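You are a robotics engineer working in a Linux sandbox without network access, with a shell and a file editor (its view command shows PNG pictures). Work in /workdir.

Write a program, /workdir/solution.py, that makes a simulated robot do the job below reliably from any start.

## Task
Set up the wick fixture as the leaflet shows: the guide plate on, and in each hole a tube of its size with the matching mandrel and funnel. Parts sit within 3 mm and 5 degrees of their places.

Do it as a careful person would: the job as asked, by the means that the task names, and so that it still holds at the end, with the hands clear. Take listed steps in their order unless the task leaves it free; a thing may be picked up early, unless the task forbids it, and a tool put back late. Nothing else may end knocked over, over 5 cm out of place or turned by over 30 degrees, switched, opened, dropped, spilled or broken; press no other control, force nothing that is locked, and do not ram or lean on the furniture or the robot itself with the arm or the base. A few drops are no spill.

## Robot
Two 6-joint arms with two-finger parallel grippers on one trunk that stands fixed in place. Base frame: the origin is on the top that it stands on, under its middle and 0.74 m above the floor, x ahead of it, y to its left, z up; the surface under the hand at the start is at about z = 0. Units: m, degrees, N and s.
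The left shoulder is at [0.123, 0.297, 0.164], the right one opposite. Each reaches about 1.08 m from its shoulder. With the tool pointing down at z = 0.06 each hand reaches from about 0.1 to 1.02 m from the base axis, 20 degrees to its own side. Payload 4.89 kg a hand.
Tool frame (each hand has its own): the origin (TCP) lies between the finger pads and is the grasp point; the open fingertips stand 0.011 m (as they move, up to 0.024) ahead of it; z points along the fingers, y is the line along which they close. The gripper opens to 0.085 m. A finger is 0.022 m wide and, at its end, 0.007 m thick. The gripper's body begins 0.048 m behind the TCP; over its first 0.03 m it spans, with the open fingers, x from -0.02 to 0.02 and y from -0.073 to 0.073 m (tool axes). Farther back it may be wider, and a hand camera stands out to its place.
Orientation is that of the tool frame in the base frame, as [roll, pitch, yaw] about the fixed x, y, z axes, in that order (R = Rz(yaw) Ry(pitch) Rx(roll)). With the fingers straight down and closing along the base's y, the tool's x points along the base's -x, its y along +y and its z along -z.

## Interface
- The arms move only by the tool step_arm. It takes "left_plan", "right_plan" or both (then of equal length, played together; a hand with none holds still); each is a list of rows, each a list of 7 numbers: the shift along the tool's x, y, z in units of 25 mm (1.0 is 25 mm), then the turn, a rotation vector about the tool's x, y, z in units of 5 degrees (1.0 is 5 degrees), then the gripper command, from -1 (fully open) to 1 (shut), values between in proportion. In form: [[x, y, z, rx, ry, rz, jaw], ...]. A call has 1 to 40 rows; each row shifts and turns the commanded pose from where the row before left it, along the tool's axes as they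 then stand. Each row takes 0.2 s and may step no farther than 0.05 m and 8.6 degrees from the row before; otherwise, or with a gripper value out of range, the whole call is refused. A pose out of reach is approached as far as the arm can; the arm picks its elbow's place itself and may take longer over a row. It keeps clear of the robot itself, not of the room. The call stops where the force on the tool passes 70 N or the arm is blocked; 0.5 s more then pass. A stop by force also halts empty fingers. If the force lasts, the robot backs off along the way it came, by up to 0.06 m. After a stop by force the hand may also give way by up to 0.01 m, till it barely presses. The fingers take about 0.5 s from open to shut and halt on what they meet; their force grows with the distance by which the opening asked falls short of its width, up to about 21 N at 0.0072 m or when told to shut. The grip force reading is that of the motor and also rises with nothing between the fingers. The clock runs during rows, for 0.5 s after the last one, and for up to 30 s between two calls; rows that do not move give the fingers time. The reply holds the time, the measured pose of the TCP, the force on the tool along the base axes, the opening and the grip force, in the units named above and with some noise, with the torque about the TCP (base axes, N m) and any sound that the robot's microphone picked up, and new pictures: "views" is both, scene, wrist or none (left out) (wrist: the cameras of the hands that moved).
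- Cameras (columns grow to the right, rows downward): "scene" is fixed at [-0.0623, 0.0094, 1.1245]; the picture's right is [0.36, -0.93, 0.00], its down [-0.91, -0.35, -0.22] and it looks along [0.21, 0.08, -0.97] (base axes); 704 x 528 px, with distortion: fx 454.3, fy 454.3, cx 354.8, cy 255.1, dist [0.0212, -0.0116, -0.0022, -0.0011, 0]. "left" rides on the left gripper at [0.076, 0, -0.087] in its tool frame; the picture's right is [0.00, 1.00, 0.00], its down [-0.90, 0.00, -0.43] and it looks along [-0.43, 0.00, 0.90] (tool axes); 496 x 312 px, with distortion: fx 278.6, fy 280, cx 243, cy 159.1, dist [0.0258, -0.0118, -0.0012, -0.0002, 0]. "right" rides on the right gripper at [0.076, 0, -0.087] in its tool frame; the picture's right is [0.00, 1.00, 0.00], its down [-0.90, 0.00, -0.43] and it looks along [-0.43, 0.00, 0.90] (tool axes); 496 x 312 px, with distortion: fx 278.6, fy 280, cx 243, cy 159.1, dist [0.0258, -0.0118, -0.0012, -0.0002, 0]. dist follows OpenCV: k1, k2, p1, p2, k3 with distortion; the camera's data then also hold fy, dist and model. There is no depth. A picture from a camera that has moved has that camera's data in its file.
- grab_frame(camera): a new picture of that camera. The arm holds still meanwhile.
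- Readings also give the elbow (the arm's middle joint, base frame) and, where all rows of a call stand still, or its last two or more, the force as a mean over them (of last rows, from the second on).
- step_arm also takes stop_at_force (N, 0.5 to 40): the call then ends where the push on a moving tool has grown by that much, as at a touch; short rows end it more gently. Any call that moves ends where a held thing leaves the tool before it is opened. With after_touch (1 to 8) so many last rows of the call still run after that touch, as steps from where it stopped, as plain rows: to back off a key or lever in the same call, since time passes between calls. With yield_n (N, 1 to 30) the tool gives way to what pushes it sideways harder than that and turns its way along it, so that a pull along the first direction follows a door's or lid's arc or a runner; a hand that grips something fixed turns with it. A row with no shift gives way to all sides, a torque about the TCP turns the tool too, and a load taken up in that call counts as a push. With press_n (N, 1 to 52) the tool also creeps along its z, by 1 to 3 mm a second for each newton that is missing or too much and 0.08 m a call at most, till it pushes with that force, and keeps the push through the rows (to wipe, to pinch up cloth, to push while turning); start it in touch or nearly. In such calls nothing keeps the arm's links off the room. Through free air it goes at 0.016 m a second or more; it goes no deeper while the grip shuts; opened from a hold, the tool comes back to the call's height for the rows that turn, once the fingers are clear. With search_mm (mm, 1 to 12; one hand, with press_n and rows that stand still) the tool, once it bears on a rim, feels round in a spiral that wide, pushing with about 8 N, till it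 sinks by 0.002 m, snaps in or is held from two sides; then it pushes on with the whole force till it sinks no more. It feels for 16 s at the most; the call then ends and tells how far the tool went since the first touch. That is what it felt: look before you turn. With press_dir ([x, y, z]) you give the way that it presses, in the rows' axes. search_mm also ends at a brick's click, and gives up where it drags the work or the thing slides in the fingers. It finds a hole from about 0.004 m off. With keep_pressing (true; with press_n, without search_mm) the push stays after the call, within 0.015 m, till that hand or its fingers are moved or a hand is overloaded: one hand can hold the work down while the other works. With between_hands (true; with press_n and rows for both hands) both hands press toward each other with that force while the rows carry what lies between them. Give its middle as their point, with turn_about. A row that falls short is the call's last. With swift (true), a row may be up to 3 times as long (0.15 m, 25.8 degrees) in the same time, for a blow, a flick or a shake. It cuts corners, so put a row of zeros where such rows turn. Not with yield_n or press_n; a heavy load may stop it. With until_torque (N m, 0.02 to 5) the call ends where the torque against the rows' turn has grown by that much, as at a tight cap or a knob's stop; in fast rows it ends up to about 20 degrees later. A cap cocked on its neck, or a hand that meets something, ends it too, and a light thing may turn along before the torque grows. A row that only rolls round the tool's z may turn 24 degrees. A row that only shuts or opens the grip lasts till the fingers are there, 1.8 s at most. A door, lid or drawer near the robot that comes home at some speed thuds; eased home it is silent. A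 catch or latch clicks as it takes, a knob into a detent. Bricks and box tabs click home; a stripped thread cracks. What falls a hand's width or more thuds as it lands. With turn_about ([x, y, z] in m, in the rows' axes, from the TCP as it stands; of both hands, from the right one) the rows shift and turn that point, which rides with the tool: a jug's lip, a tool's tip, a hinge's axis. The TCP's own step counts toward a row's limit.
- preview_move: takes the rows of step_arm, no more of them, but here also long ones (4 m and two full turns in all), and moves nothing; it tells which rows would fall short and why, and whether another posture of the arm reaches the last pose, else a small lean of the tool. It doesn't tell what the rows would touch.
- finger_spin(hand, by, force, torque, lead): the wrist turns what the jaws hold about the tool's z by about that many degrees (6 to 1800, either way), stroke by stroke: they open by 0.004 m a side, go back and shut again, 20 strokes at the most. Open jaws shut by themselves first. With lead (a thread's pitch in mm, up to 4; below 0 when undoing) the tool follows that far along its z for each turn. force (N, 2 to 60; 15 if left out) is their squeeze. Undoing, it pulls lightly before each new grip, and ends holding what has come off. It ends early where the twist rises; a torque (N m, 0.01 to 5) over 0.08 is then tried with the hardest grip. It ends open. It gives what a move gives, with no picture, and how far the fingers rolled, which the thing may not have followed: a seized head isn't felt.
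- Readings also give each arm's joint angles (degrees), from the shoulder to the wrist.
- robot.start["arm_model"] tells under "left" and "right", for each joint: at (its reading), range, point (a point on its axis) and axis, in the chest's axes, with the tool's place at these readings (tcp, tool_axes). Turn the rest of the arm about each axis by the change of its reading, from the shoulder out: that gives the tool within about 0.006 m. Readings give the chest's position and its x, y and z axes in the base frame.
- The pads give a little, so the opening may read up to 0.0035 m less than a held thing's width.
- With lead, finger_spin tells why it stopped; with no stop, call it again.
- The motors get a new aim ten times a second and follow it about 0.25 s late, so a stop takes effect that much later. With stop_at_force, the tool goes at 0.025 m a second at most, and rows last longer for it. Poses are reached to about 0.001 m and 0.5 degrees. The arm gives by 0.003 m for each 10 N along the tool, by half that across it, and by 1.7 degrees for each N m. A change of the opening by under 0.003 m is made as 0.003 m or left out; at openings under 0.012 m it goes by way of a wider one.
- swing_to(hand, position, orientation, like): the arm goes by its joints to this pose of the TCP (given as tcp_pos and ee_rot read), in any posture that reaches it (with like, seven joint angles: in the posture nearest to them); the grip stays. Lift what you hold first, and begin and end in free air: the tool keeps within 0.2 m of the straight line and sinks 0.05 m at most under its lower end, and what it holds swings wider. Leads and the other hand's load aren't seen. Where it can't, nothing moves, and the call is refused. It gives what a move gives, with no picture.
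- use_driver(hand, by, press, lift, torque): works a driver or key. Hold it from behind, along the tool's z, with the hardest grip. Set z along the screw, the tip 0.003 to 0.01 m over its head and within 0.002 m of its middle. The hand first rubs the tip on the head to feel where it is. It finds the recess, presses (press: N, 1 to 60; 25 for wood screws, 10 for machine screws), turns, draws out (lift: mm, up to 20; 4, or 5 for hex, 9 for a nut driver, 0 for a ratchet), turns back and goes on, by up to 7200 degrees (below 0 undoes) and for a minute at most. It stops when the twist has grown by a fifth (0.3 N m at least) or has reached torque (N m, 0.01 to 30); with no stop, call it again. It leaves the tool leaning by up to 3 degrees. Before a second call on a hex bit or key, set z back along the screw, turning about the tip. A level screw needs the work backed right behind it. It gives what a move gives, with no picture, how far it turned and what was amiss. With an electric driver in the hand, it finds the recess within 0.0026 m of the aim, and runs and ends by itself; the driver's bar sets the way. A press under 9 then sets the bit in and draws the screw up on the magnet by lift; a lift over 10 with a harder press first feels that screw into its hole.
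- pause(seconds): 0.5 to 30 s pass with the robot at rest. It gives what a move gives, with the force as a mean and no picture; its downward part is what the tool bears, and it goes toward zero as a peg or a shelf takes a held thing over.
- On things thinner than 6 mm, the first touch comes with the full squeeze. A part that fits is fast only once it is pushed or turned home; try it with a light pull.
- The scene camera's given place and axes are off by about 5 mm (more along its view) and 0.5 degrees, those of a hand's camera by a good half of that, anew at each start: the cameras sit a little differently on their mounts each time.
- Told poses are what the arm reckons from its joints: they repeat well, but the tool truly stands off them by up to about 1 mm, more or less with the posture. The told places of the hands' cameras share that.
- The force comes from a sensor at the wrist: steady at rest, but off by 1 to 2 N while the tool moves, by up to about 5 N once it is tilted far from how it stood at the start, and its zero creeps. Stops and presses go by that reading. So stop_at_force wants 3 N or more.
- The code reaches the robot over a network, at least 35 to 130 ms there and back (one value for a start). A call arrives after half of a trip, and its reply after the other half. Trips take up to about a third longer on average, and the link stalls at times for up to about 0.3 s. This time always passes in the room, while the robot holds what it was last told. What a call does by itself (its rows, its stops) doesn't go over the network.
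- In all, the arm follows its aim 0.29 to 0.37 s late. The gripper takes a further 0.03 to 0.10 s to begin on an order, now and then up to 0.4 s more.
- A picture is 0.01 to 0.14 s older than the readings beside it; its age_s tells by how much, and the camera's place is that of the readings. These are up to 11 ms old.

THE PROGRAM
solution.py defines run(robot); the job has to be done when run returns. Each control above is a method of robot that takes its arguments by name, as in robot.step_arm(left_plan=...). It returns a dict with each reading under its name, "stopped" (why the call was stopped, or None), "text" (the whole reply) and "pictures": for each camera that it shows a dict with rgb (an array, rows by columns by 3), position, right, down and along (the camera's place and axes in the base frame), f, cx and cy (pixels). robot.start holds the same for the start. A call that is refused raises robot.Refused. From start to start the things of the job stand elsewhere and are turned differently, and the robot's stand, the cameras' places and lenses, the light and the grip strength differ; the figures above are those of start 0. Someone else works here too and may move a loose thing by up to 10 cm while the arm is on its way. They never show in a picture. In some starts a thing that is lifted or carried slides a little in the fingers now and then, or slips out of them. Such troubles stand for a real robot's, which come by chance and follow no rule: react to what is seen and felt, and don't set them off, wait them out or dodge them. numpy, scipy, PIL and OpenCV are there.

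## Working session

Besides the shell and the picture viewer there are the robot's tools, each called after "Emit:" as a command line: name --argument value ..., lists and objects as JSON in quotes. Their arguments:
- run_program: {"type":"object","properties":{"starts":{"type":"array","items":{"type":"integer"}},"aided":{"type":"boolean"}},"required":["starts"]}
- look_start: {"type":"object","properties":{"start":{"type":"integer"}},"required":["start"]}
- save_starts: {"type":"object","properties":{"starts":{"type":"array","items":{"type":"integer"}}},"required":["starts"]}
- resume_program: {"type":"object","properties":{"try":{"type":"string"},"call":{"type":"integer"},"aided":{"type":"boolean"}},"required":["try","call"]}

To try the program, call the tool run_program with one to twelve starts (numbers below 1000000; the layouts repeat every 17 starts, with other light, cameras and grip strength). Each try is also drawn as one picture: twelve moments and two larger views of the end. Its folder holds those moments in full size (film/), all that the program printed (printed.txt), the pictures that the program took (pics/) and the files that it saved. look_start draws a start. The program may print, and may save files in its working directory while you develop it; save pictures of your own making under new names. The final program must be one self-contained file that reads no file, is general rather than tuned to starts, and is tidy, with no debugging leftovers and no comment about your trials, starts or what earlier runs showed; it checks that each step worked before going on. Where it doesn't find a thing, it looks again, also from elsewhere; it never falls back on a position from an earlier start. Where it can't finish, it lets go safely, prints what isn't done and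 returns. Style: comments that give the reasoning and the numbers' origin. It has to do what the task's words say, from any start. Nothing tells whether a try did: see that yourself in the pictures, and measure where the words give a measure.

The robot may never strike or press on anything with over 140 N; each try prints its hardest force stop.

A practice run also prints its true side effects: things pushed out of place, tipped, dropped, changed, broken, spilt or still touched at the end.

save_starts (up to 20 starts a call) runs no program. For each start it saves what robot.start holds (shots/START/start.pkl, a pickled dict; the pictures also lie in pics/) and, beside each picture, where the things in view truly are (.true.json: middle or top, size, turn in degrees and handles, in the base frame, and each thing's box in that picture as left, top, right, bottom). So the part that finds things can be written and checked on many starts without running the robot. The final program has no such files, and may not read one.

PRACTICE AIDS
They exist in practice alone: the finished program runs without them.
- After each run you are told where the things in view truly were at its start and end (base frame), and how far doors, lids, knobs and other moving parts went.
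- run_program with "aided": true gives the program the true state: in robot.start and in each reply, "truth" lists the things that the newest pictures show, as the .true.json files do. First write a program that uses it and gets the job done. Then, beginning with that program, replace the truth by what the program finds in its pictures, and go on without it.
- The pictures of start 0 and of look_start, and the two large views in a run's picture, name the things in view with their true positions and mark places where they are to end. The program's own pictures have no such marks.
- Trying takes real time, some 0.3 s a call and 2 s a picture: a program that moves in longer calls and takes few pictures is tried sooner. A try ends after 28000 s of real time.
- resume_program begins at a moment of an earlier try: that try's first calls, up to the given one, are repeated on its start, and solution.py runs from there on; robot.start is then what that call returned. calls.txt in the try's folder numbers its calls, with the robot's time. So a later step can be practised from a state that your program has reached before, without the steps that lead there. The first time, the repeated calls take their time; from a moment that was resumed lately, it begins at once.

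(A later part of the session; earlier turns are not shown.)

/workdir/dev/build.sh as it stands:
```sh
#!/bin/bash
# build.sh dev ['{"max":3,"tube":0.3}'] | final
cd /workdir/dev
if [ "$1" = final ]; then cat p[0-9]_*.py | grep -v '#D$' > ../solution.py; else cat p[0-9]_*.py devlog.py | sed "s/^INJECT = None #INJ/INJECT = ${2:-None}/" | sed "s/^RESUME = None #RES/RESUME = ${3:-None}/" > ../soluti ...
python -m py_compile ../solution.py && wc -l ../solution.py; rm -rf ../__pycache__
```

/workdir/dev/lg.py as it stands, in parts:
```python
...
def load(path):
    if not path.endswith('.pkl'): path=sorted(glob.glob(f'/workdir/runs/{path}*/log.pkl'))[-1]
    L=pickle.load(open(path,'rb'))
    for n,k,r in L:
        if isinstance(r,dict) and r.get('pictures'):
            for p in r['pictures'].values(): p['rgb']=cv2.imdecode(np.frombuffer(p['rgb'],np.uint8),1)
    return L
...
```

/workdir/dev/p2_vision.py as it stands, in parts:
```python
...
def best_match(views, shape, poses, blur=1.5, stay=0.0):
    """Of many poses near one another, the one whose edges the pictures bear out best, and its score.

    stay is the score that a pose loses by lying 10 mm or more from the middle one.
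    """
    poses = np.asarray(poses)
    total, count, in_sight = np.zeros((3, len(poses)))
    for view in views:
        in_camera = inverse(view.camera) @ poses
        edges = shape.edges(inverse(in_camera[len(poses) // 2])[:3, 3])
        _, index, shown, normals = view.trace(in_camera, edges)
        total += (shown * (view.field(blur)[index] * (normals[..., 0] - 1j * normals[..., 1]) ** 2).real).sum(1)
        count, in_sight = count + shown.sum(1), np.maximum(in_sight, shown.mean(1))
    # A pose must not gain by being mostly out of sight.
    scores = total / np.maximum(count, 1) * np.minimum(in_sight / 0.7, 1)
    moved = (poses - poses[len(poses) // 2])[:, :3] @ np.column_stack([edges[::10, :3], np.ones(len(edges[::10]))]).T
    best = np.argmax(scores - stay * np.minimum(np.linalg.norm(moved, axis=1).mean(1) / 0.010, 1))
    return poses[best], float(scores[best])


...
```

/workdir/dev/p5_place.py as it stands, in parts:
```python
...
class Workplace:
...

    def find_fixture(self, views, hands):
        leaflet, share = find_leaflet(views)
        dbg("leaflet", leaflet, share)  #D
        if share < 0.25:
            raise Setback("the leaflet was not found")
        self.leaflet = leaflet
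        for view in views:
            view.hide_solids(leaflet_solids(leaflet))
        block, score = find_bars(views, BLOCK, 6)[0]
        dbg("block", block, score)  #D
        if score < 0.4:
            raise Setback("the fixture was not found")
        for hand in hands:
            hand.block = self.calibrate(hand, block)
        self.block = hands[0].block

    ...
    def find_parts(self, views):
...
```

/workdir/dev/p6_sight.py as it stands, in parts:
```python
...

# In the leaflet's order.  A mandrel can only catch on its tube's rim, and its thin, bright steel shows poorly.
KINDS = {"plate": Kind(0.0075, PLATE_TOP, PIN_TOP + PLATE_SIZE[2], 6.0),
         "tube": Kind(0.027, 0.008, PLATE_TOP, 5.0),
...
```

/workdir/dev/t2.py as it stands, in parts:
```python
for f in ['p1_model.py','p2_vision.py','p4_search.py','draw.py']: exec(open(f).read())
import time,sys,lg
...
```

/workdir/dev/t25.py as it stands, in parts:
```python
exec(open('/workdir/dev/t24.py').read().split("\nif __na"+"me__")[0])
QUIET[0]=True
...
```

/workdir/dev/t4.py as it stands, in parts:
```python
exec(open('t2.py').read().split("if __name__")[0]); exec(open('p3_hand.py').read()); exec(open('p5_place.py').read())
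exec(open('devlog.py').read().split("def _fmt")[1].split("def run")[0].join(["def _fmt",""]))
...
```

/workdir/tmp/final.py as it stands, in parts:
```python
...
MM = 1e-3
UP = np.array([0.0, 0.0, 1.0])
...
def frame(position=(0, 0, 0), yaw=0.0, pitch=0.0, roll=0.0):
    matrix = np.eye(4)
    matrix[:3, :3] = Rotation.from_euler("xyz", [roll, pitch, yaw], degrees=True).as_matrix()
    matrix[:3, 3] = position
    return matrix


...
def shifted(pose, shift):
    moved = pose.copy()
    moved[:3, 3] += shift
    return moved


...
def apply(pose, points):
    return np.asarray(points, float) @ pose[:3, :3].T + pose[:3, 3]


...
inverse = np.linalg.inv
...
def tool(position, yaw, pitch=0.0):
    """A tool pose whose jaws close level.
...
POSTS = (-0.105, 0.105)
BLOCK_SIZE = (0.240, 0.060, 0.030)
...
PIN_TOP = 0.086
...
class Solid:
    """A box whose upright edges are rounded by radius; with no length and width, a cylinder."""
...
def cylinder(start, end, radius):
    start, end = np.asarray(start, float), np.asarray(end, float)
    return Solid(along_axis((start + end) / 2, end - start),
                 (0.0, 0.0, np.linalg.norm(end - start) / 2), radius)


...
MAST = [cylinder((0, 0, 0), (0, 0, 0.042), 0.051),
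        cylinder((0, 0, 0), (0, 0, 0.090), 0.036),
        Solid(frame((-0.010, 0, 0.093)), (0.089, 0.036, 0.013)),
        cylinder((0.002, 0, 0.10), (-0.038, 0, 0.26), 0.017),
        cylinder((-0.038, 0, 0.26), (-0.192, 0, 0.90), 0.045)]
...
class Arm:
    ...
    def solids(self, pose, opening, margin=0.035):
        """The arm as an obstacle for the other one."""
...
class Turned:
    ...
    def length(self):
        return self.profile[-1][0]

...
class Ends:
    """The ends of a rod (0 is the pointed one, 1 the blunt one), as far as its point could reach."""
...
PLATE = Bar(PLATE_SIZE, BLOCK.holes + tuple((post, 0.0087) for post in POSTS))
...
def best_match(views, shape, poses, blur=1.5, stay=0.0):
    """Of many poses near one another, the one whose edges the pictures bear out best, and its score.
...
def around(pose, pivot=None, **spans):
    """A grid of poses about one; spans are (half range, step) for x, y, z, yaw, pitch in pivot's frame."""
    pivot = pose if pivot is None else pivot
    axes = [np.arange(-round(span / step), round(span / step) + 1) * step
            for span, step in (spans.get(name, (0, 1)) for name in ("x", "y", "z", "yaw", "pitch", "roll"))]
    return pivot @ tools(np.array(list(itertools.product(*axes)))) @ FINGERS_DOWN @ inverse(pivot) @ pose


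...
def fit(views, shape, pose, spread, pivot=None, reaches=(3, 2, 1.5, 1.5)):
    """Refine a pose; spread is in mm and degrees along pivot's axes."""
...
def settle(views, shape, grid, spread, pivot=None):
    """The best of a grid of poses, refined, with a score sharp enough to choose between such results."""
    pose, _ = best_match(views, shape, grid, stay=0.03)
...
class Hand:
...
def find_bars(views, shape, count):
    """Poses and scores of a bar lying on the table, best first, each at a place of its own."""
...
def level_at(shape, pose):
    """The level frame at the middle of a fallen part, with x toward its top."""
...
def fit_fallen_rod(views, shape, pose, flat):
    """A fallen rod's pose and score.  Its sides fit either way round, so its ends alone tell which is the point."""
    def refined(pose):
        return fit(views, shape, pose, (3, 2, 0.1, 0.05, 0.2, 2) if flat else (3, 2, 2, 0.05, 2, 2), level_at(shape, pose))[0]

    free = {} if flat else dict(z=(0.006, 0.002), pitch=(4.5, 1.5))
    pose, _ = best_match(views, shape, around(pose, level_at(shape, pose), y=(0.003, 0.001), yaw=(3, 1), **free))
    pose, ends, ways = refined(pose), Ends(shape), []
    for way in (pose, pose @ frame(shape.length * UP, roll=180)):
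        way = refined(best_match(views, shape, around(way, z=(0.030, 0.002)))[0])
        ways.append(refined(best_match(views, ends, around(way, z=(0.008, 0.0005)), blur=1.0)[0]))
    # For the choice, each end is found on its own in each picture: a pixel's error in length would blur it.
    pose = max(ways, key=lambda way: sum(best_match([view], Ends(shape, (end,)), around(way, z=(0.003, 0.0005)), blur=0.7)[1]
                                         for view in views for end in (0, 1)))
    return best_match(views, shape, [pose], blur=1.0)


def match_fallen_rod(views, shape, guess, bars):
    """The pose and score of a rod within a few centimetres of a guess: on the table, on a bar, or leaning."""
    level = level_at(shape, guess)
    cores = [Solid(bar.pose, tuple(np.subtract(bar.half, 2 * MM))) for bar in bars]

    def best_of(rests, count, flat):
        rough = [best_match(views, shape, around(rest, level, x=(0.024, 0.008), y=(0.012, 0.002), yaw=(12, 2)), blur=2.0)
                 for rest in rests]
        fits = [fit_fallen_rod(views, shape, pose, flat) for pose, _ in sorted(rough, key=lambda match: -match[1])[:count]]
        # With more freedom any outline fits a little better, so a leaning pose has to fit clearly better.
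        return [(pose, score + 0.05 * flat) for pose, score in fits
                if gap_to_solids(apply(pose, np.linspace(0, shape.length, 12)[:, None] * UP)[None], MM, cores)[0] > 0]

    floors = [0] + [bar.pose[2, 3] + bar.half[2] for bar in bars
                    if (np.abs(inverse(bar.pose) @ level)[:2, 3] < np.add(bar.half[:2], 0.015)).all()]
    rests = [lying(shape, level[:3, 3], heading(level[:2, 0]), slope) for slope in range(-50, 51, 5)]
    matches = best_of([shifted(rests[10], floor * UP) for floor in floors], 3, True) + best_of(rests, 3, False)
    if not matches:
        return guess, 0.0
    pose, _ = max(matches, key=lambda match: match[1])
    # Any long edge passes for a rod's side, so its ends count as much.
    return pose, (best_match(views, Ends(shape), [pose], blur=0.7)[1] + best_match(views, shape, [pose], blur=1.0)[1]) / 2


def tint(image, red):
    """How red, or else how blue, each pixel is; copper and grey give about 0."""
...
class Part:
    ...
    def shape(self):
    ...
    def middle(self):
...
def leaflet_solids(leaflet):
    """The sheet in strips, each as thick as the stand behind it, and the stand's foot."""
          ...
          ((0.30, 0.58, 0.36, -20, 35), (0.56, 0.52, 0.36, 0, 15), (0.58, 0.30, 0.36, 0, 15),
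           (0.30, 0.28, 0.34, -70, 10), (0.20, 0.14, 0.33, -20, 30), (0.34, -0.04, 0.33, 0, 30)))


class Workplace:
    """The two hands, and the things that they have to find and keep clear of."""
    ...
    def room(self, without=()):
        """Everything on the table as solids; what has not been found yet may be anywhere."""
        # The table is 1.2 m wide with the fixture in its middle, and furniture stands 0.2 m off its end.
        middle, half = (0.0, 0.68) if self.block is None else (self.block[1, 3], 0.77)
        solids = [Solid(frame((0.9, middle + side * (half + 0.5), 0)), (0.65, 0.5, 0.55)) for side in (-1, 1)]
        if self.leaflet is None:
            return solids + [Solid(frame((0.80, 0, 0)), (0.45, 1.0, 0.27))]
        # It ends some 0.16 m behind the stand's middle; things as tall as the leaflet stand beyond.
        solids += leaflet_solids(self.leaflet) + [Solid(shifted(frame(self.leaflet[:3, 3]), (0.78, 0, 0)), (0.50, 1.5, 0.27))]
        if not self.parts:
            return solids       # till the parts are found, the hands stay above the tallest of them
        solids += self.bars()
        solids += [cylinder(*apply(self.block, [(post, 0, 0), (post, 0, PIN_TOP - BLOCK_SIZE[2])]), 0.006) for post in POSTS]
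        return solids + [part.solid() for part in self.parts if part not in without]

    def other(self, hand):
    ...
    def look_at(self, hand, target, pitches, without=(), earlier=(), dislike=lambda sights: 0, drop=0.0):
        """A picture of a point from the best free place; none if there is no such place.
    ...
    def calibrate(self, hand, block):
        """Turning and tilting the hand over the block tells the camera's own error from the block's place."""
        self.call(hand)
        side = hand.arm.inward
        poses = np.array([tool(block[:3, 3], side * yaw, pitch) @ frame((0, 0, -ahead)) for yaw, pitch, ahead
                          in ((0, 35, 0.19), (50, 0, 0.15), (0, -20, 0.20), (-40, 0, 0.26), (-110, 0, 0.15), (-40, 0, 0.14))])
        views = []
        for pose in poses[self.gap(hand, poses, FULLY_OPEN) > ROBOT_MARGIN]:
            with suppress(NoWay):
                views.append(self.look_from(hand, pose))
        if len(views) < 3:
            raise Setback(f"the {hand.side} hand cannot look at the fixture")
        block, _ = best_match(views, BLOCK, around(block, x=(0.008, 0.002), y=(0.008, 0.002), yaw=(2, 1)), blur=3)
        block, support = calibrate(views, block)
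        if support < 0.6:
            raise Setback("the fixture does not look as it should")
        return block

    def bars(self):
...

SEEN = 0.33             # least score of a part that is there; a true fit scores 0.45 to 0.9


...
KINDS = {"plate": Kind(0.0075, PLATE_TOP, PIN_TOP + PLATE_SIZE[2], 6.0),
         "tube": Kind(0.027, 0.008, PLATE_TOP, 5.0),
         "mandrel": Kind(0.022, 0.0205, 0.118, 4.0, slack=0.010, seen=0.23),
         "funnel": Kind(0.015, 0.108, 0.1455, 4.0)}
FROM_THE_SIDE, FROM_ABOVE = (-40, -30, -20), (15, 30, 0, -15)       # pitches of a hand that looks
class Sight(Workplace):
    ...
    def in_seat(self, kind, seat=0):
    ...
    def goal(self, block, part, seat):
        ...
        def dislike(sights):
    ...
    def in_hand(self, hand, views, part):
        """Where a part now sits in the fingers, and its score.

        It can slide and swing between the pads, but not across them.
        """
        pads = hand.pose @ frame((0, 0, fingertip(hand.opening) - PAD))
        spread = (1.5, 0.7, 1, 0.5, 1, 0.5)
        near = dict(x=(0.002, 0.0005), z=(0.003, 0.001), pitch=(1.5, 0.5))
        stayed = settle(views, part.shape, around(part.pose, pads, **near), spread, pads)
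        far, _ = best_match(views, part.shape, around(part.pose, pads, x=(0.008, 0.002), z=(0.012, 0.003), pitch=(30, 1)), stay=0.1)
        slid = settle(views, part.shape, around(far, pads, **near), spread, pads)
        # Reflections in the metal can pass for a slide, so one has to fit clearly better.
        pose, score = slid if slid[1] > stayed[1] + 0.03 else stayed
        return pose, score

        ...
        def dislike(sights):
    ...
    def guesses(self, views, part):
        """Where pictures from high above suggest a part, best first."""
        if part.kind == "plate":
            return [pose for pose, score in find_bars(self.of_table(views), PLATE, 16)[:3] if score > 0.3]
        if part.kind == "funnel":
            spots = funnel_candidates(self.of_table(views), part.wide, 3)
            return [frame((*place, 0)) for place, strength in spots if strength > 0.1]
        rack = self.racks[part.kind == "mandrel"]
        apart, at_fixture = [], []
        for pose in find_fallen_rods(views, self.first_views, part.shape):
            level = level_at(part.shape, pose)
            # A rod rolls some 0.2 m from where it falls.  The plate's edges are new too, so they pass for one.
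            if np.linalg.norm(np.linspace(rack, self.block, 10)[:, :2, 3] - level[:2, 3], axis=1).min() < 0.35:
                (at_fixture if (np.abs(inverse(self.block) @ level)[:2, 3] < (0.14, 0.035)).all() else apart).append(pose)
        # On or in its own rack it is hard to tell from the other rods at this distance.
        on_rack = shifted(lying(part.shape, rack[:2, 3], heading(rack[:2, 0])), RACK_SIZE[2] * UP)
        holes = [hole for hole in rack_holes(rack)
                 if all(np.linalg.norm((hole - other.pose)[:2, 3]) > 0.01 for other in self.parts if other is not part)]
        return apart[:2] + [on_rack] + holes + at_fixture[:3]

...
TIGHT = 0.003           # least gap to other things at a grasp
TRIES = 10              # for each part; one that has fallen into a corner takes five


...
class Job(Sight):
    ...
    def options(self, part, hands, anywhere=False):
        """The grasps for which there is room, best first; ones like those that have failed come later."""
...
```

```bash
cd /workdir; cat dev/p[0-9]_*.py | grep -v '#D$' > tmp/final.py; wc -l tmp/final.py; awk 'length>120{print FILENAME": "FNR": "length}' dev/p[0-9]_*.py | wc -l; awk 'length>120{print FNR": "length": "$0}' tmp/final.py; python -m pyflakes tmp/final.py 2>&1 | head; python -m pycodestyle --version 2>&1 | head -1; cat dev/rec.py
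```

```text
1907 tmp/final.py
23
917: 131:         if score > 0.15 and all(np.linalg.norm((level_at(shape, pose) - level_at(shape, other))[:2, 3]) > 0.04 for other in found):
925: 126:         return fit(views, shape, pose, (3, 2, 0.1, 0.05, 0.2, 2) if flat else (3, 2, 2, 0.05, 2, 2), level_at(shape, pose))[0]
934: 125:     pose = max(ways, key=lambda way: sum(best_match([view], Ends(shape, (end,)), around(way, z=(0.003, 0.0005)), blur=0.7)[1]
945: 121:         rough = [best_match(views, shape, around(rest, level, x=(0.024, 0.008), y=(0.012, 0.002), yaw=(12, 2)), blur=2.0)
947: 123:         fits = [fit_fallen_rod(views, shape, pose, flat) for pose, _ in sorted(rough, key=lambda match: -match[1])[:count]]
960: 122:     return pose, (best_match(views, Ends(shape), [pose], blur=0.7)[1] + best_match(views, shape, [pose], blur=1.0)[1]) / 2
1125: 126:         solids += leaflet_solids(self.leaflet) + [Solid(shifted(frame(self.leaflet[:3, 3]), (0.78, 0, 0)), (0.50, 1.5, 0.27))]
1129: 125:         solids += [cylinder(*apply(self.block, [(post, 0, 0), (post, 0, PIN_TOP - BLOCK_SIZE[2])]), 0.006) for post in POSTS]
1202: 132:         costs = dislike(sights) + 20 * choices[:, 2] + 0.05 * np.abs(choices[:, 1] - pitches[0]) + 30 * np.maximum(0.25 - wrists, 0)
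1206: 132:         robot = MAST + [solid for depth in (0, drop) for solid in other.arm.solids(shifted(other.pose, -depth * UP), other.opening)]
1259: 126:                           in ((0, 35, 0.19), (50, 0, 0.15), (0, -20, 0.20), (-40, 0, 0.26), (-110, 0, 0.15), (-40, 0, 0.14))])
1294: 122:         plates = [match for match in find_bars(views, PLATE, 16) if np.linalg.norm((match[0] - self.block)[:2, 3]) > 0.04]
1369: 124:             return 10 * (1 - np.abs(level @ hand.aim[:3, 1])) + 30 * np.maximum(np.abs(level @ self.block[:3, 0]) - 0.88, 0)
1374: 128:                                   [part, self.in_seat("tube", seat)], views, dislike, part.pose[2, 3] - KINDS[part.kind].seated)
1386: 132:         far, _ = best_match(views, part.shape, around(part.pose, pads, x=(0.008, 0.002), z=(0.012, 0.003), pitch=(30, 1)), stay=0.1)
1405: 127:             pose, _ = best_match(views, shape, around(self.goal(hand.block, tube, seat), x=(0.002, 0.0005), y=(0.002, 0.0005)))
1406: 128:             pose, support = fit(views, shape, pose, (1, 1, 0.1, 0.3, 0.3, 0.05), pose @ frame(shape.length * UP), (2, 1.5, 1.5))
1440: 135:             return max((settle(views, shape, around(way, level, x=(0.014, 0.002), y=(0.014, 0.002)), (2, 2, 0.1, 0.05, 0.05, 8), level)
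1489: 122:                 (at_fixture if (np.abs(inverse(self.block) @ level)[:2, 3] < (0.14, 0.035)).all() else apart).append(pose)
1685: 136:             options += [(5 * max(2 - gap / MM, 0) - beyond / MM + 100 * np.linalg.norm(ball[:3] - part.middle), gap, hand, pose, stroke)
python3.13: No module named pyflakes
python3.13: No module named pycodestyle
import sys,re,glob
# the story of each recovery, compactly
for d in sys.argv[1:]:
  for f in sorted(glob.glob(f'/workdir/runs/{d}*/debug.txt')):
    print('==',f.split('/')[-2]); on=False; line=''
    for l in open(f):
        m=re.match(r'\[(\d+) t(\d+)\]\s+(\S+)\s*(.*)',l)
        if not m:
            if 'Error' in l or 'File' in l: print(l.strip()[:200])
            continue
        i,t,k,r=m.groups(); T=re.search(r'T\[(\w+) (\[.*?\]) tilt (\d+)',r); tt=f'{re.sub(r"\.\d","",T[2])}t{T[3]}' if T else ''
        if k=='SETBACK':
            why=r.split(' T[')[0].split(' T-')[0]
            why='INJ '+' '.join(why.split()[:2]) if 'INJECTED' in why else 'SLIP '+why[:14] if 'left the tool' in why else why[-46:]
            if not on: line=f'{i} '
            line+=f' <{why}>'; on=True
        elif not on: continue
        elif k=='examined':
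            q=re.search(r'\] (\S+) (\S+) (\d) T',r)
            if q and float(q[2])>0.25: line+=f' X{i} l{float(q[1]):.0f} s{float(q[2]):.2f} {tt}'
            else: line+=' x'
        elif k=='ends' and r.startswith('True'): line+=' e'+re.search(r'\[(.*?)\]',r)[1].replace(' ','').replace('0.','.')
        elif k=='plan' and not line.endswith(('P','S')): line+=' P' if r.endswith('None') else ' S'
        elif k=='roll': line+=f' ROLL{i}'
        elif k=='check' and 'tilt' in r and float(re.search(r'\] (\S+) T',r)[1])>0.3: print(line,f'=> {i} t{T[3]}'); on=False; line=''
    if line: print(line,'=> ??')
```

```bash
cd /workdir; ls runs/033_start64; cat runs/033_start64/printed.txt; grep -h "has moved\|not where it was" runs/*/debug.txt | sed 's/T\[.*//; s/\[.*\] //' | sort | uniq -c; ls shots | head -30; python - <<'E'
import json,glob
f=sorted(glob.glob('/workdir/shots/*/*.true.json')+glob.glob('/workdir/shots/*/pics/*.true.json'))[:1]
print(f)
for x in f:
    d=json.load(open(x))
    for t in (d if isinstance(d,list) else d.get('things',d)): print(t)
E
```

```text
calls.txt
debug.txt
film
film.png
log.pkl
pics
printed.txt
solution.py
wide mandrel: the wide mandrel has slipped out
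narrow funnel: the narrow funnel has moved
The fixture is set up.
calls 565 pics 143 sim 764.2 cpu 51
      2 SETBACK narrow funnel the narrow funnel has moved 
      1 SETBACK narrow tube the narrow tube has moved 
      1 SETBACK plate the plate has moved 
      1 SETBACK the guide plate has moved [(0.0544, array([0.4886, 0.275 , 0.0431])), (0.0853, array([ 0.4402, -0.5002,  0.3606]))]
      1 SETBACK the wide funnel has moved [(0.0464, array([0.2151, 0.0127, 0.0658])), (0.0456, array([ 0.4399, -0.4993,  0.3604]))]
      1 SETBACK wide funnel the wide funnel has moved 
0
1
10
11
12
13
14
15
16
2
3
4
5
6
7
8
9
['/workdir/shots/0/pics/000_left.true.json']
{'name': 'guide plate', 'centre': [0.229, 0.441, 0.005], 'size': [0.24, 0.036, 0.01], 'yaw': 104.0, 'tilt': 0, 'foot_top_z': [0.0, 0.01]}
{'name': 'wide copper tube', 'centre': [0.4, 0.472, 0.06], 'size': [0.012, 0.012, 0.11], 'yaw': -90.0, 'tilt': 0, 'foot_top_z': [0.005, 0.115], 'box': [252, 60, 266, 81]}
{'name': 'thick mandrel', 'centre': [0.4, -0.043, 0.068], 'size': [0.009, 0.009, 0.125], 'yaw': -90.0, 'tilt': 0, 'foot_top_z': [0.005, 0.13]}
{'name': 'wide funnel', 'centre': [0.26, 0.162, 0.016], 'size': [0.028, 0.027, 0.032], 'yaw': 50.0, 'tilt': 0, 'foot_top_z': [0.0, 0.032]}
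{'name': 'narrow copper tube', 'centre': [0.4, 0.517, 0.06], 'size': [0.01, 0.01, 0.11], 'yaw': -90.0, 'tilt': 0, 'foot_top_z': [0.005, 0.115], 'box': [287, 61, 308, 80]}
{'name': 'thin mandrel', 'centre': [0.4, -0.134, 0.068], 'size': [0.007, 0.007, 0.125], 'yaw': -90.0, 'tilt': 1, 'foot_top_z': [0.005, 0.13]}
{'name': 'narrow funnel', 'centre': [0.247, 0.22, 0.016], 'size': [0.028, 0.027, 0.032], 'yaw': 139.0, 'tilt': 0, 'foot_top_z': [0.0, 0.032]}
{'name': 'narrow copper tube', 'centre': [0.4, 0.382, 0.06], 'size': [0.01, 0.01, 0.11], 'yaw': -90.0, 'tilt': 0, 'foot_top_z': [0.005, 0.115], 'box': [167, 61, 191, 80]}
{'name': 'thin mandrel', 'centre': [0.401, -0.179, 0.068], 'size': [0.007, 0.007, 0.125], 'yaw': -90.0, 'tilt': 2, 'foot_top_z': [0.005, 0.13]}
{'name': 'narrow funnel', 'centre': [0.091, -0.213, 0.016], 'size': [0.028, 0.027, 0.032], 'yaw': 26.0, 'tilt': 0, 'foot_top_z': [0.0, 0.032]}
{'name': 'wide copper tube', 'centre': [0.4, 0.427, 0.06], 'size': [0.012, 0.012, 0.11], 'yaw': -90.0, 'tilt': 0, 'foot_top_z': [0.005, 0.115], 'box': [210, 60, 227, 81]}
{'name': 'thick mandrel', 'centre': [0.4, -0.088, 0.068], 'size': [0.009, 0.009, 0.125], 'yaw': -90.0, 'tilt': 0, 'foot_top_z': [0.005, 0.13]}
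{'name': 'wide funnel', 'centre': [0.326, -0.076, 0.016], 'size': [0.028, 0.027, 0.032], 'yaw': 112.0, 'tilt': 0, 'foot_top_z': [0.0, 0.032]}
{'name': 'wick leaflet', 'centre': [0.567, 0.169, 0.133], 'size': [0.42, 0.193, 0.265], 'yaw': -83.0, 'tilt': 0, 'foot_top_z': [0.0, 0.265], 'box': [-12, 95, 207, 319]}
```

```bash
cd /workdir; grep -l "narrow tube has moved" runs/*/debug.txt | while read f; do echo $f; grep -B6 -A3 "narrow tube has moved" $f | cut -c1-220; done; grep -h SETBACK runs/0{13,14,18,21,33}*/debug.txt | sed 's/T\[.*//; s/T-//; s/^\[[^]]*\] //' | cut -c1-100 | sort | uniq -c | sort -rn | head -40
```

```text
runs/018_start56/debug.txt
[1485 t4347] SETBACK narrow tube stopped in row 5 (left hand): the held thing left the tool; the commanded pose is now the measured one T[narrow [-54.7,24.5,0.4] tilt 90 yaw -118.0]
[1496 t4363] examined narrow tube [501.3,263.0,8.2][162.8,89.2,-169.9] 90.78 0.3925 3 T[narrow [-19.9,10.7,2.5] tilt 90 yaw -118.0]
[1496 t4363] plan narrow tube left 3.665 [0.587,0.2187,0.0274] [-27.2935,25.0,0.0]
[1500 t4367]   located narrow tube [511.9,257.7,8.2][162.4,89.2,-169.9] 0.6065 T[narrow [-9.4,5.2,2.5] tilt 90 yaw -118.0]
[1500 t4367] plan narrow tube left 3.668 [0.5973,0.2129,0.0274] [-27.6504,25.0,-0.0]
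[1503 t4369]   located narrow tube [521.9,251.9,8.2][162.6,89.2,-169.9] 0.8774 T[narrow [0.7,-0.4,2.5] tilt 90 yaw -118.0]
[1503 t4369] SETBACK narrow tube the narrow tube has moved T[narrow [0.7,-0.4,2.5] tilt 90 yaw -118.0]
     12 SETBACK wide tube the wide tube does not go home 
      4 SETBACK narrow tube the narrow tube does not go home 
      3 SETBACK plate the left arm finds no clear way 
      3 SETBACK narrow mandrel the narrow mandrel does not look home 
      1 SETBACK wide mandrel the wide mandrel has slipped out 
      1 SETBACK wide funnel the wide funnel has moved 
      1 SETBACK the wide tube does not go home [(0.012, array([ 0.2892, -0.0986,  0.1139])), (0.0851, array(
      1 SETBACK the right arm was held up on its way [(0.028, array([0.3492, 0.6208, 0.359 ])), (0.0267, arr
      1 SETBACK the right arm cannot go that way [(0.0299, array([0.2921, 0.0029, 0.1802])), (0.0853, array(
      1 SETBACK the right arm cannot go that way [(0.0104, array([0.3404, 0.0412, 0.1985])), (0.0853, array(
      1 SETBACK the place for the narrow funnel does not look as it should [(0.028, array([0.3492, 0.6208, 0
      1 SETBACK the place for the guide plate does not look as it should [(0.0361, array([0.2403, 0.0184, 0.
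      1 SETBACK the place for the guide plate does not look as it should [(0.0361, array([0.1884, 0.0123, 0.
      1 SETBACK the place for the guide plate does not look as it should [(0.036, array([ 0.3396, -0.0294,  
      1 SETBACK the place for the guide plate does not look as it should [(0.036, array([ 0.3389, -0.0811,  
      1 SETBACK the place for the guide plate does not look as it should [(0.036, array([ 0.2909, -0.0843,  
      1 SETBACK the place for the guide plate does not look as it should [(0.036, array([ 0.2904, -0.0768,  
      1 SETBACK the place for the guide plate does not look as it should [(0.036, array([ 0.2896, -0.0296,  
      1 SETBACK the place for the guide plate does not look as it should [(0.0359, array([0.2899, 0.0647, 0.
      1 SETBACK the narrow tube does not go home [(0.0122, array([ 0.299 , -0.0053,  0.1431])), (0.0851, arr
      1 SETBACK the narrow tube does not go home [(0.0099, array([ 0.2904, -0.001 ,  0.1136])), (0.0851, arr
      1 SETBACK the narrow tube does not go home [(0.0099, array([ 0.2762, -0.0105,  0.1371])), (0.0851, arr
      1 SETBACK the left arm was held up on its way [(0.012, array([ 0.2821, -0.1068,  0.2106])), (0.0851, a
      1 SETBACK the left arm cannot go that way [(0.0852, array([0.35  , 0.6202, 0.3604])), (0.0272, array([
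      1 SETBACK plate the plate has slipped out 
      1 SETBACK plate the plate has moved 
      1 SETBACK plate stopped in row 4 (left hand): the held thing left the tool; the commanded pose is now 
      1 SETBACK narrow tube the narrow tube has moved 
      1 SETBACK narrow tube the narrow tube does not look home 
      1 SETBACK narrow tube stopped in row 5 (left hand): the held thing left the tool; the commanded pose i
      1 SETBACK narrow mandrel the narrow mandrel has slipped out 
      1 SETBACK narrow mandrel the narrow mandrel does not stay still in the fingers 
      1 SETBACK narrow mandrel stopped in row 5 (right hand): the held thing left the tool; the commanded po
      1 SETBACK narrow funnel the narrow funnel has moved 
      1 SETBACK guide plate the left arm finds no clear way 
      1 SETBACK guide plate stopped in row 6 (left hand): the held thing left the tool; the commanded pose i
      1 SETBACK guide plate stopped in row 5 (left hand): the held thing left the tool; the commanded pose i
```

```bash
cd /workdir; mkdir -p tmp/before_tidy; cp dev/p[0-9]_*.py tmp/before_tidy/; cat > tmp/tidy.py <<'E'
import sys
def sub(f, old, new):
    p='/workdir/dev/'+f; s=open(p).read()
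    assert s.count(old)==1, (f, s.count(old), old[:70])
    open(p,'w').write(s.replace(old,new))

f='p4_search.py'
sub(f,'''        if score > 0.15 and all(np.linalg.norm((level_at(shape, pose) - level_at(shape, other))[:2, 3]) > 0.04 for other in found):
''','''        offsets = [(level_at(shape, pose) - level_at(shape, other))[:2, 3] for other in found]
        if score > 0.15 and all(np.linalg.norm(offset) > 0.04 for offset in offsets):
''')
sub(f,'''        return fit(views, shape, pose, (3, 2, 0.1, 0.05, 0.2, 2) if flat else (3, 2, 2, 0.05, 2, 2), level_at(shape, pose))[0]

''','''        spread = (3, 2, 0.1, 0.05, 0.2, 2) if flat else (3, 2, 2, 0.05, 2, 2)
        return fit(views, shape, pose, spread, level_at(shape, pose))[0]

    def score_of_ends(pose):
        # Each end is found on its own in each picture: a pixel's error in length would blur the choice.
        return sum(best_match([view], Ends(shape, (end,)), around(pose, z=(0.003, 0.0005)), blur=0.7)[1]
                   for view in views for end in (0, 1))

''')
sub(f,'''    # For the choice, each end is found on its own in each picture: a pixel's error in length would blur it.
    pose = max(ways, key=lambda way: sum(best_match([view], Ends(shape, (end,)), around(way, z=(0.003, 0.0005)), blur=0.7)[1]
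                                         for view in views for end in (0, 1)))
    return best_match(views, shape, [pose], blur=1.0)
''','''    return best_match(views, shape, [max(ways, key=score_of_ends)], blur=1.0)
''')
sub(f,'''        rough = [best_match(views, shape, around(rest, level, x=(0.024, 0.008), y=(0.012, 0.002), yaw=(12, 2)), blur=2.0)
                 for rest in rests]
        fits = [fit_fallen_rod(views, shape, pose, flat) for pose, _ in sorted(rough, key=lambda match: -match[1])[:count]]
''','''        grids = [around(rest, level, x=(0.024, 0.008), y=(0.012, 0.002), yaw=(12, 2)) for rest in rests]
        rough = sorted((best_match(views, shape, grid, blur=2.0) for grid in grids), key=lambda match: -match[1])
        fits = [fit_fallen_rod(views, shape, pose, flat) for pose, _ in rough[:count]]
''')
sub(f,'''    matches = best_of([shifted(rests[10], floor * UP) for floor in floors], 3, True) + best_of(rests, 3, False)
''','''    level_rests = [shifted(rests[len(rests) // 2], floor * UP) for floor in floors]
    matches = best_of(level_rests, 3, flat=True) + best_of(rests, 3, flat=False)
''')
sub(f,'''    pose, _ = max(matches, key=lambda match: match[1])
    # Any long edge passes for a rod's side, so its ends count as much.
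    return pose, (best_match(views, Ends(shape), [pose], blur=0.7)[1] + best_match(views, shape, [pose], blur=1.0)[1]) / 2
''','''    pose, _ = max(matches, key=lambda match: match[1])
    # Any long edge passes for a rod's side, so its ends count as much.
    _, of_ends = best_match(views, Ends(shape), [pose], blur=0.7)
    _, of_whole = best_match(views, shape, [pose], blur=1.0)
    return pose, (of_ends + of_whole) / 2
''')

f='p5_place.py'
sub(f,'''        solids += leaflet_solids(self.leaflet) + [Solid(shifted(frame(self.leaflet[:3, 3]), (0.78, 0, 0)), (0.50, 1.5, 0.27))]
''','''        beyond = Solid(frame(self.leaflet[:3, 3] + (0.78, 0, 0)), (0.50, 1.5, 0.27))
        solids += leaflet_solids(self.leaflet) + [beyond]
''')
sub(f,'''        solids += self.bars()
        solids += [cylinder(*apply(self.block, [(post, 0, 0), (post, 0, PIN_TOP - BLOCK_SIZE[2])]), 0.006) for post in POSTS]
''','''        feet = apply(self.block, [(post, 0, 0) for post in POSTS])
        solids += self.bars() + [cylinder(foot, foot + (PIN_TOP - BLOCK_SIZE[2]) * UP, 0.006) for foot in feet]
''')
sub(f,'''        costs = dislike(sights) + 20 * choices[:, 2] + 0.05 * np.abs(choices[:, 1] - pitches[0]) + 30 * np.maximum(0.25 - wrists, 0)
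''','''        costs = (dislike(sights) + 20 * choices[:, 2] + 0.05 * np.abs(choices[:, 1] - pitches[0])
                 + 30 * np.maximum(0.25 - wrists, 0))
''')
sub(f,'''        robot = MAST + [solid for depth in (0, drop) for solid in other.arm.solids(shifted(other.pose, -depth * UP), other.opening)]
''','''        robot = MAST + [solid for depth in (0, drop)
                        for solid in other.arm.solids(shifted(other.pose, -depth * UP), other.opening)]
''')
sub(f,'''        poses = np.array([tool(block[:3, 3], side * yaw, pitch) @ frame((0, 0, -ahead)) for yaw, pitch, ahead
                          in ((0, 35, 0.19), (50, 0, 0.15), (0, -20, 0.20), (-40, 0, 0.26), (-110, 0, 0.15), (-40, 0, 0.14))])
''','''        poses = np.array([tool(block[:3, 3], side * yaw, pitch) @ frame((0, 0, -ahead))
                          for yaw, pitch, ahead in OVER_BLOCK])
''')
sub(f,'''           (0.30, 0.28, 0.34, -70, 10), (0.20, 0.14, 0.33, -20, 30), (0.34, -0.04, 0.33, 0, 30)))
''','''           (0.30, 0.28, 0.34, -70, 10), (0.20, 0.14, 0.33, -20, 30), (0.34, -0.04, 0.33, 0, 30)))
# Yaw, pitch and distance from the block for calibrating a camera: as varied as the leaflet leaves room for.
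OVER_BLOCK = ((0, 35, 0.19), (50, 0, 0.15), (0, -20, 0.20), (-40, 0, 0.26), (-110, 0, 0.15), (-40, 0, 0.14))
''')
sub(f,'''        plates = [match for match in find_bars(views, PLATE, 16) if np.linalg.norm((match[0] - self.block)[:2, 3]) > 0.04]
''','''        plates = [(pose, score) for pose, score in find_bars(views, PLATE, 16)
                  if np.linalg.norm((pose - self.block)[:2, 3]) > 0.04]
''')

f='p6_sight.py'
sub(f,'''SEEN = 0.33             # least score of a part that is there; a true fit scores 0.45 to 0.9
''','''# A score is 1 for an outline that lies wholly on clear edges, and about 0 on bare table or in clutter.
# Metal shows only part of its outline against any one background, so a third counts as seen.
SEEN = 0.33
''')
sub(f,'''            return 10 * (1 - np.abs(level @ hand.aim[:3, 1])) + 30 * np.maximum(np.abs(level @ self.block[:3, 0]) - 0.88, 0)

        views = []
        for _ in range(2):
            views += self.look_at(self.other(hand), shifted(part.pose, 0.02 * UP)[:3, 3], FROM_THE_SIDE,
                                  [part, self.in_seat("tube", seat)], views, dislike, part.pose[2, 3] - KINDS[part.kind].seated)
''','''            along_jaws, along_row = np.abs(level @ hand.aim[:3, 1]), np.abs(level @ self.block[:3, 0])
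            return 10 * (1 - along_jaws) + 30 * np.maximum(along_row - 0.88, 0)

        views, drop = [], part.pose[2, 3] - KINDS[part.kind].seated
        for _ in range(2):
            views += self.look_at(self.other(hand), part.pose[:3, 3] + 0.02 * UP, FROM_THE_SIDE,
                                  [part, self.in_seat("tube", seat)], views, dislike, drop)
''')
sub(f,'''        near = dict(x=(0.002, 0.0005), z=(0.003, 0.001), pitch=(1.5, 0.5))
        stayed = settle(views, part.shape, around(part.pose, pads, **near), spread, pads)
        far, _ = best_match(views, part.shape, around(part.pose, pads, x=(0.008, 0.002), z=(0.012, 0.003), pitch=(30, 1)), stay=0.1)
        slid = settle(views, part.shape, around(far, pads, **near), spread, pads)
''','''        near = dict(x=(0.002, 0.0005), z=(0.003, 0.001), pitch=(1.5, 0.5))
        far = dict(x=(0.008, 0.002), z=(0.012, 0.003), pitch=(30, 1))
        stayed = settle(views, part.shape, around(part.pose, pads, **near), spread, pads)
        rough, _ = best_match(views, part.shape, around(part.pose, pads, **far), stay=0.1)
        slid = settle(views, part.shape, around(rough, pads, **near), spread, pads)
''')
sub(f,'''            pose, _ = best_match(views, shape, around(self.goal(hand.block, tube, seat), x=(0.002, 0.0005), y=(0.002, 0.0005)))
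            pose, support = fit(views, shape, pose, (1, 1, 0.1, 0.3, 0.3, 0.05), pose @ frame(shape.length * UP), (2, 1.5, 1.5))
''','''            grid = around(self.goal(hand.block, tube, seat), x=(0.002, 0.0005), y=(0.002, 0.0005))
            pose, _ = best_match(views, shape, grid)
            mouth = pose @ frame(shape.length * UP)
            pose, support = fit(views, shape, pose, (1, 1, 0.1, 0.3, 0.3, 0.05), mouth, (2, 1.5, 1.5))
''')
sub(f,'''            return max((settle(views, shape, around(way, level, x=(0.014, 0.002), y=(0.014, 0.002)), (2, 2, 0.1, 0.05, 0.05, 8), level)
                        for way in ways), key=lambda match: match[1])
''','''            grids = [around(way, level, x=(0.014, 0.002), y=(0.014, 0.002)) for way in ways]
            return max((settle(views, shape, grid, (2, 2, 0.1, 0.05, 0.05, 8), level) for grid in grids),
                       key=lambda match: match[1])
''')
sub(f,'''            # A rod rolls some 0.2 m from where it falls.  The plate's edges are new too, so they pass for one.
            if np.linalg.norm(np.linspace(rack, self.block, 10)[:, :2, 3] - level[:2, 3], axis=1).min() < 0.35:
                (at_fixture if (np.abs(inverse(self.block) @ level)[:2, 3] < (0.14, 0.035)).all() else apart).append(pose)
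''','''            # A rod falls between its rack and the fixture, and may roll about three times its length.
            if np.linalg.norm(np.linspace(rack, self.block, 10)[:, :2, 3] - level[:2, 3], axis=1).min() < 0.35:
                # The plate's edges are new too and pass for a rod, so places at the fixture come last.
                near = (np.abs(inverse(self.block) @ level)[:2, 3] < (0.14, 0.035)).all()
                (at_fixture if near else apart).append(pose)
''')

f='p7_job.py'
sub(f,'''TRIES = 10              # for each part; one that has fallen into a corner takes five
''','''TRIES = 10              # for each part; each stroke that draws a fallen one out of a corner takes one
''')
sub(f,'''            options += [(5 * max(2 - gap / MM, 0) - beyond / MM + 100 * np.linalg.norm(ball[:3] - part.middle), gap, hand, pose, stroke)
                        for gap, (beyond, ball, _), pose, stroke in zip(gaps, choices, poses, strokes)]
''','''            for gap, (beyond, ball, _), pose, stroke in zip(gaps, choices, poses, strokes):
                # Room for the fingers counts most, then a long stroke, then a hold near the middle.
                cost = 5 * max(2 - gap / MM, 0) - beyond / MM + 100 * np.linalg.norm(ball[:3] - part.middle)
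                options.append((cost, gap, hand, pose, stroke))
''')
E
python tmp/tidy.py && cat dev/p[0-9]_*.py | grep -v '#D$' > tmp/final.py; awk 'length>120{print FNR": "length": "$0}' tmp/final.py
python - <<'E'
import ast,re,collections
src=open('/workdir/tmp/final.py').read(); t=ast.parse(src)
defs=set()
for n in ast.walk(t):
    if isinstance(n,(ast.FunctionDef,ast.ClassDef)): defs.add(n.name)
    elif isinstance(n,ast.Name) and isinstance(n.ctx,ast.Store): defs.add(n.id)
    elif isinstance(n,ast.Attribute) and isinstance(n.ctx,ast.Store): defs.add(n.attr)
    elif isinstance(n,ast.alias): defs.add(n.asname or n.name)
used=collections.Counter()
for n in ast.walk(t):
    if isinstance(n,ast.Name) and isinstance(n.ctx,ast.Load): used[n.id]+=1
    elif isinstance(n,ast.Attribute) and isinstance(n.ctx,ast.Load): used[n.attr]+=1
print('never loaded:',sorted(d for d in defs if not used[d]))
# unused locals / args per function
for fn in ast.walk(t):
    if isinstance(fn,ast.FunctionDef):
        st={n.id for n in ast.walk(fn) if isinstance(n,ast.Name) and isinstance(n.ctx,ast.Store)}|{a.arg for a in fn.args.args}
        ld={n.id for n in ast.walk(fn) if isinstance(n,ast.Name) and isinstance(n.ctx,ast.Load)}
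        u=st-ld-{'_','self'}
        if u: print(fn.name,fn.lineno,u)
import builtins
names={n.id for n in ast.walk(t) if isinstance(n,ast.Name) and isinstance(n.ctx,ast.Load)}
args={a.arg for n in ast.walk(t) if isinstance(n,ast.arguments) for a in n.args+([n.vararg] if n.vararg else [])+([n.kwarg] if n.kwarg else [])}
print('undefined:',names-defs-args-set(dir(builtins)))
E
grep -n "dbg\|truth\|#D" tmp/final.py
```

```text
never loaded: ['_', '__init__', '__str__']
undefined: {'trouble', 'setback'}
```

```bash
cd /workdir; cat > tmp/tidy2.py <<'E'
def sub(f, old, new):
    p='/workdir/dev/'+f; s=open(p).read()
    assert s.count(old)==1, (f, s.count(old), old[:70])
    open(p,'w').write(s.replace(old,new))
sub('p6_sight.py','''# In the leaflet's order.  A mandrel can only catch on its tube's rim, and its thin, bright steel shows poorly.
''','''# In the leaflet's order.  A tube stands on its hole's floor at 8 mm, so its mouth is at 118 mm.  The mandrel
# rests in the tube's cone and reaches up to 145.5 mm, and a funnel's socket takes the tube's last 10 mm.
# A mandrel can only catch on its tube's rim, and its thin, bright steel shows poorly.
''')
sub('p5_place.py','''    def find_fixture(self, views, hands):
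''','''    def find_fixture(self, views, hands):
        """Here and in find_parts(), the least scores leave room for a thing that is half hidden or in shade."""
''')
sub('p2_vision.py','''    """Of many poses near one another, the one whose edges the pictures bear out best, and its score.

''','''    """Of many poses near one another, the one whose edges the pictures bear out best, and its score.

    A score is 1 for an outline that lies wholly on clear edges, and about 0 on bare table.
''')
sub('p6_sight.py','''# A score is 1 for an outline that lies wholly on clear edges, and about 0 on bare table or in clutter.
# Metal shows only part of its outline against any one background, so a third counts as seen.
SEEN = 0.33
''','''SEEN = 0.33             # least score: metal shows only part of its outline against any one background
''')
E
python tmp/tidy2.py && dev/build.sh final && awk 'length>120{print FNR": "length}' solution.py; grep -n -i "start\b\|starts\|trial\|run\b\|runs\|earlier" solution.py | grep "#\|\"\"\"" | cut -c1-170; grep -n -B1 -A2 "^$" solution.py | awk -F'[-:]' 'prev=="" {}1' >/dev/null; python - <<'E'
import re
s=open('/workdir/solution.py').read()
print(len(re.findall(r'\n\n\n\n',s)), len(re.findall(r' +\n',s)), 'open(' in s, s[-600:])
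E
md5sum solution.py
```

```text
1933 ../solution.py
200:    """Where an arm's links are for given tool poses, elbow up as it stands at the start.
217:        """Capsules (start, end, radius) by name, and whether each pose is within the joints' range."""
907:    """Rough poses of a rod that lies or leans where the earlier pictures show none, best first."""
0 0 True  next ones rest on it."""
        for kind in KINDS:
            if not all([self.finish(part) for part in self.parts if part.kind == kind]):
                return


def run(robot):
    job = Job(robot)
    try:
        job.survey()
        job.work()
    except job.troubles as trouble:
        print(f"Stopped: {trouble}")
    for hand in job.hands:
        with suppress(*job.troubles):
            job.park(hand)
    left = [str(part) for part in job.parts if part.seat is None] if job.parts else ["all parts"]
    print("Not in place: " + ", ".join(left) if left else "The fixture is set up.")

e9a2e7ccaf5c5cb345f1f862a80d726a  solution.py
```

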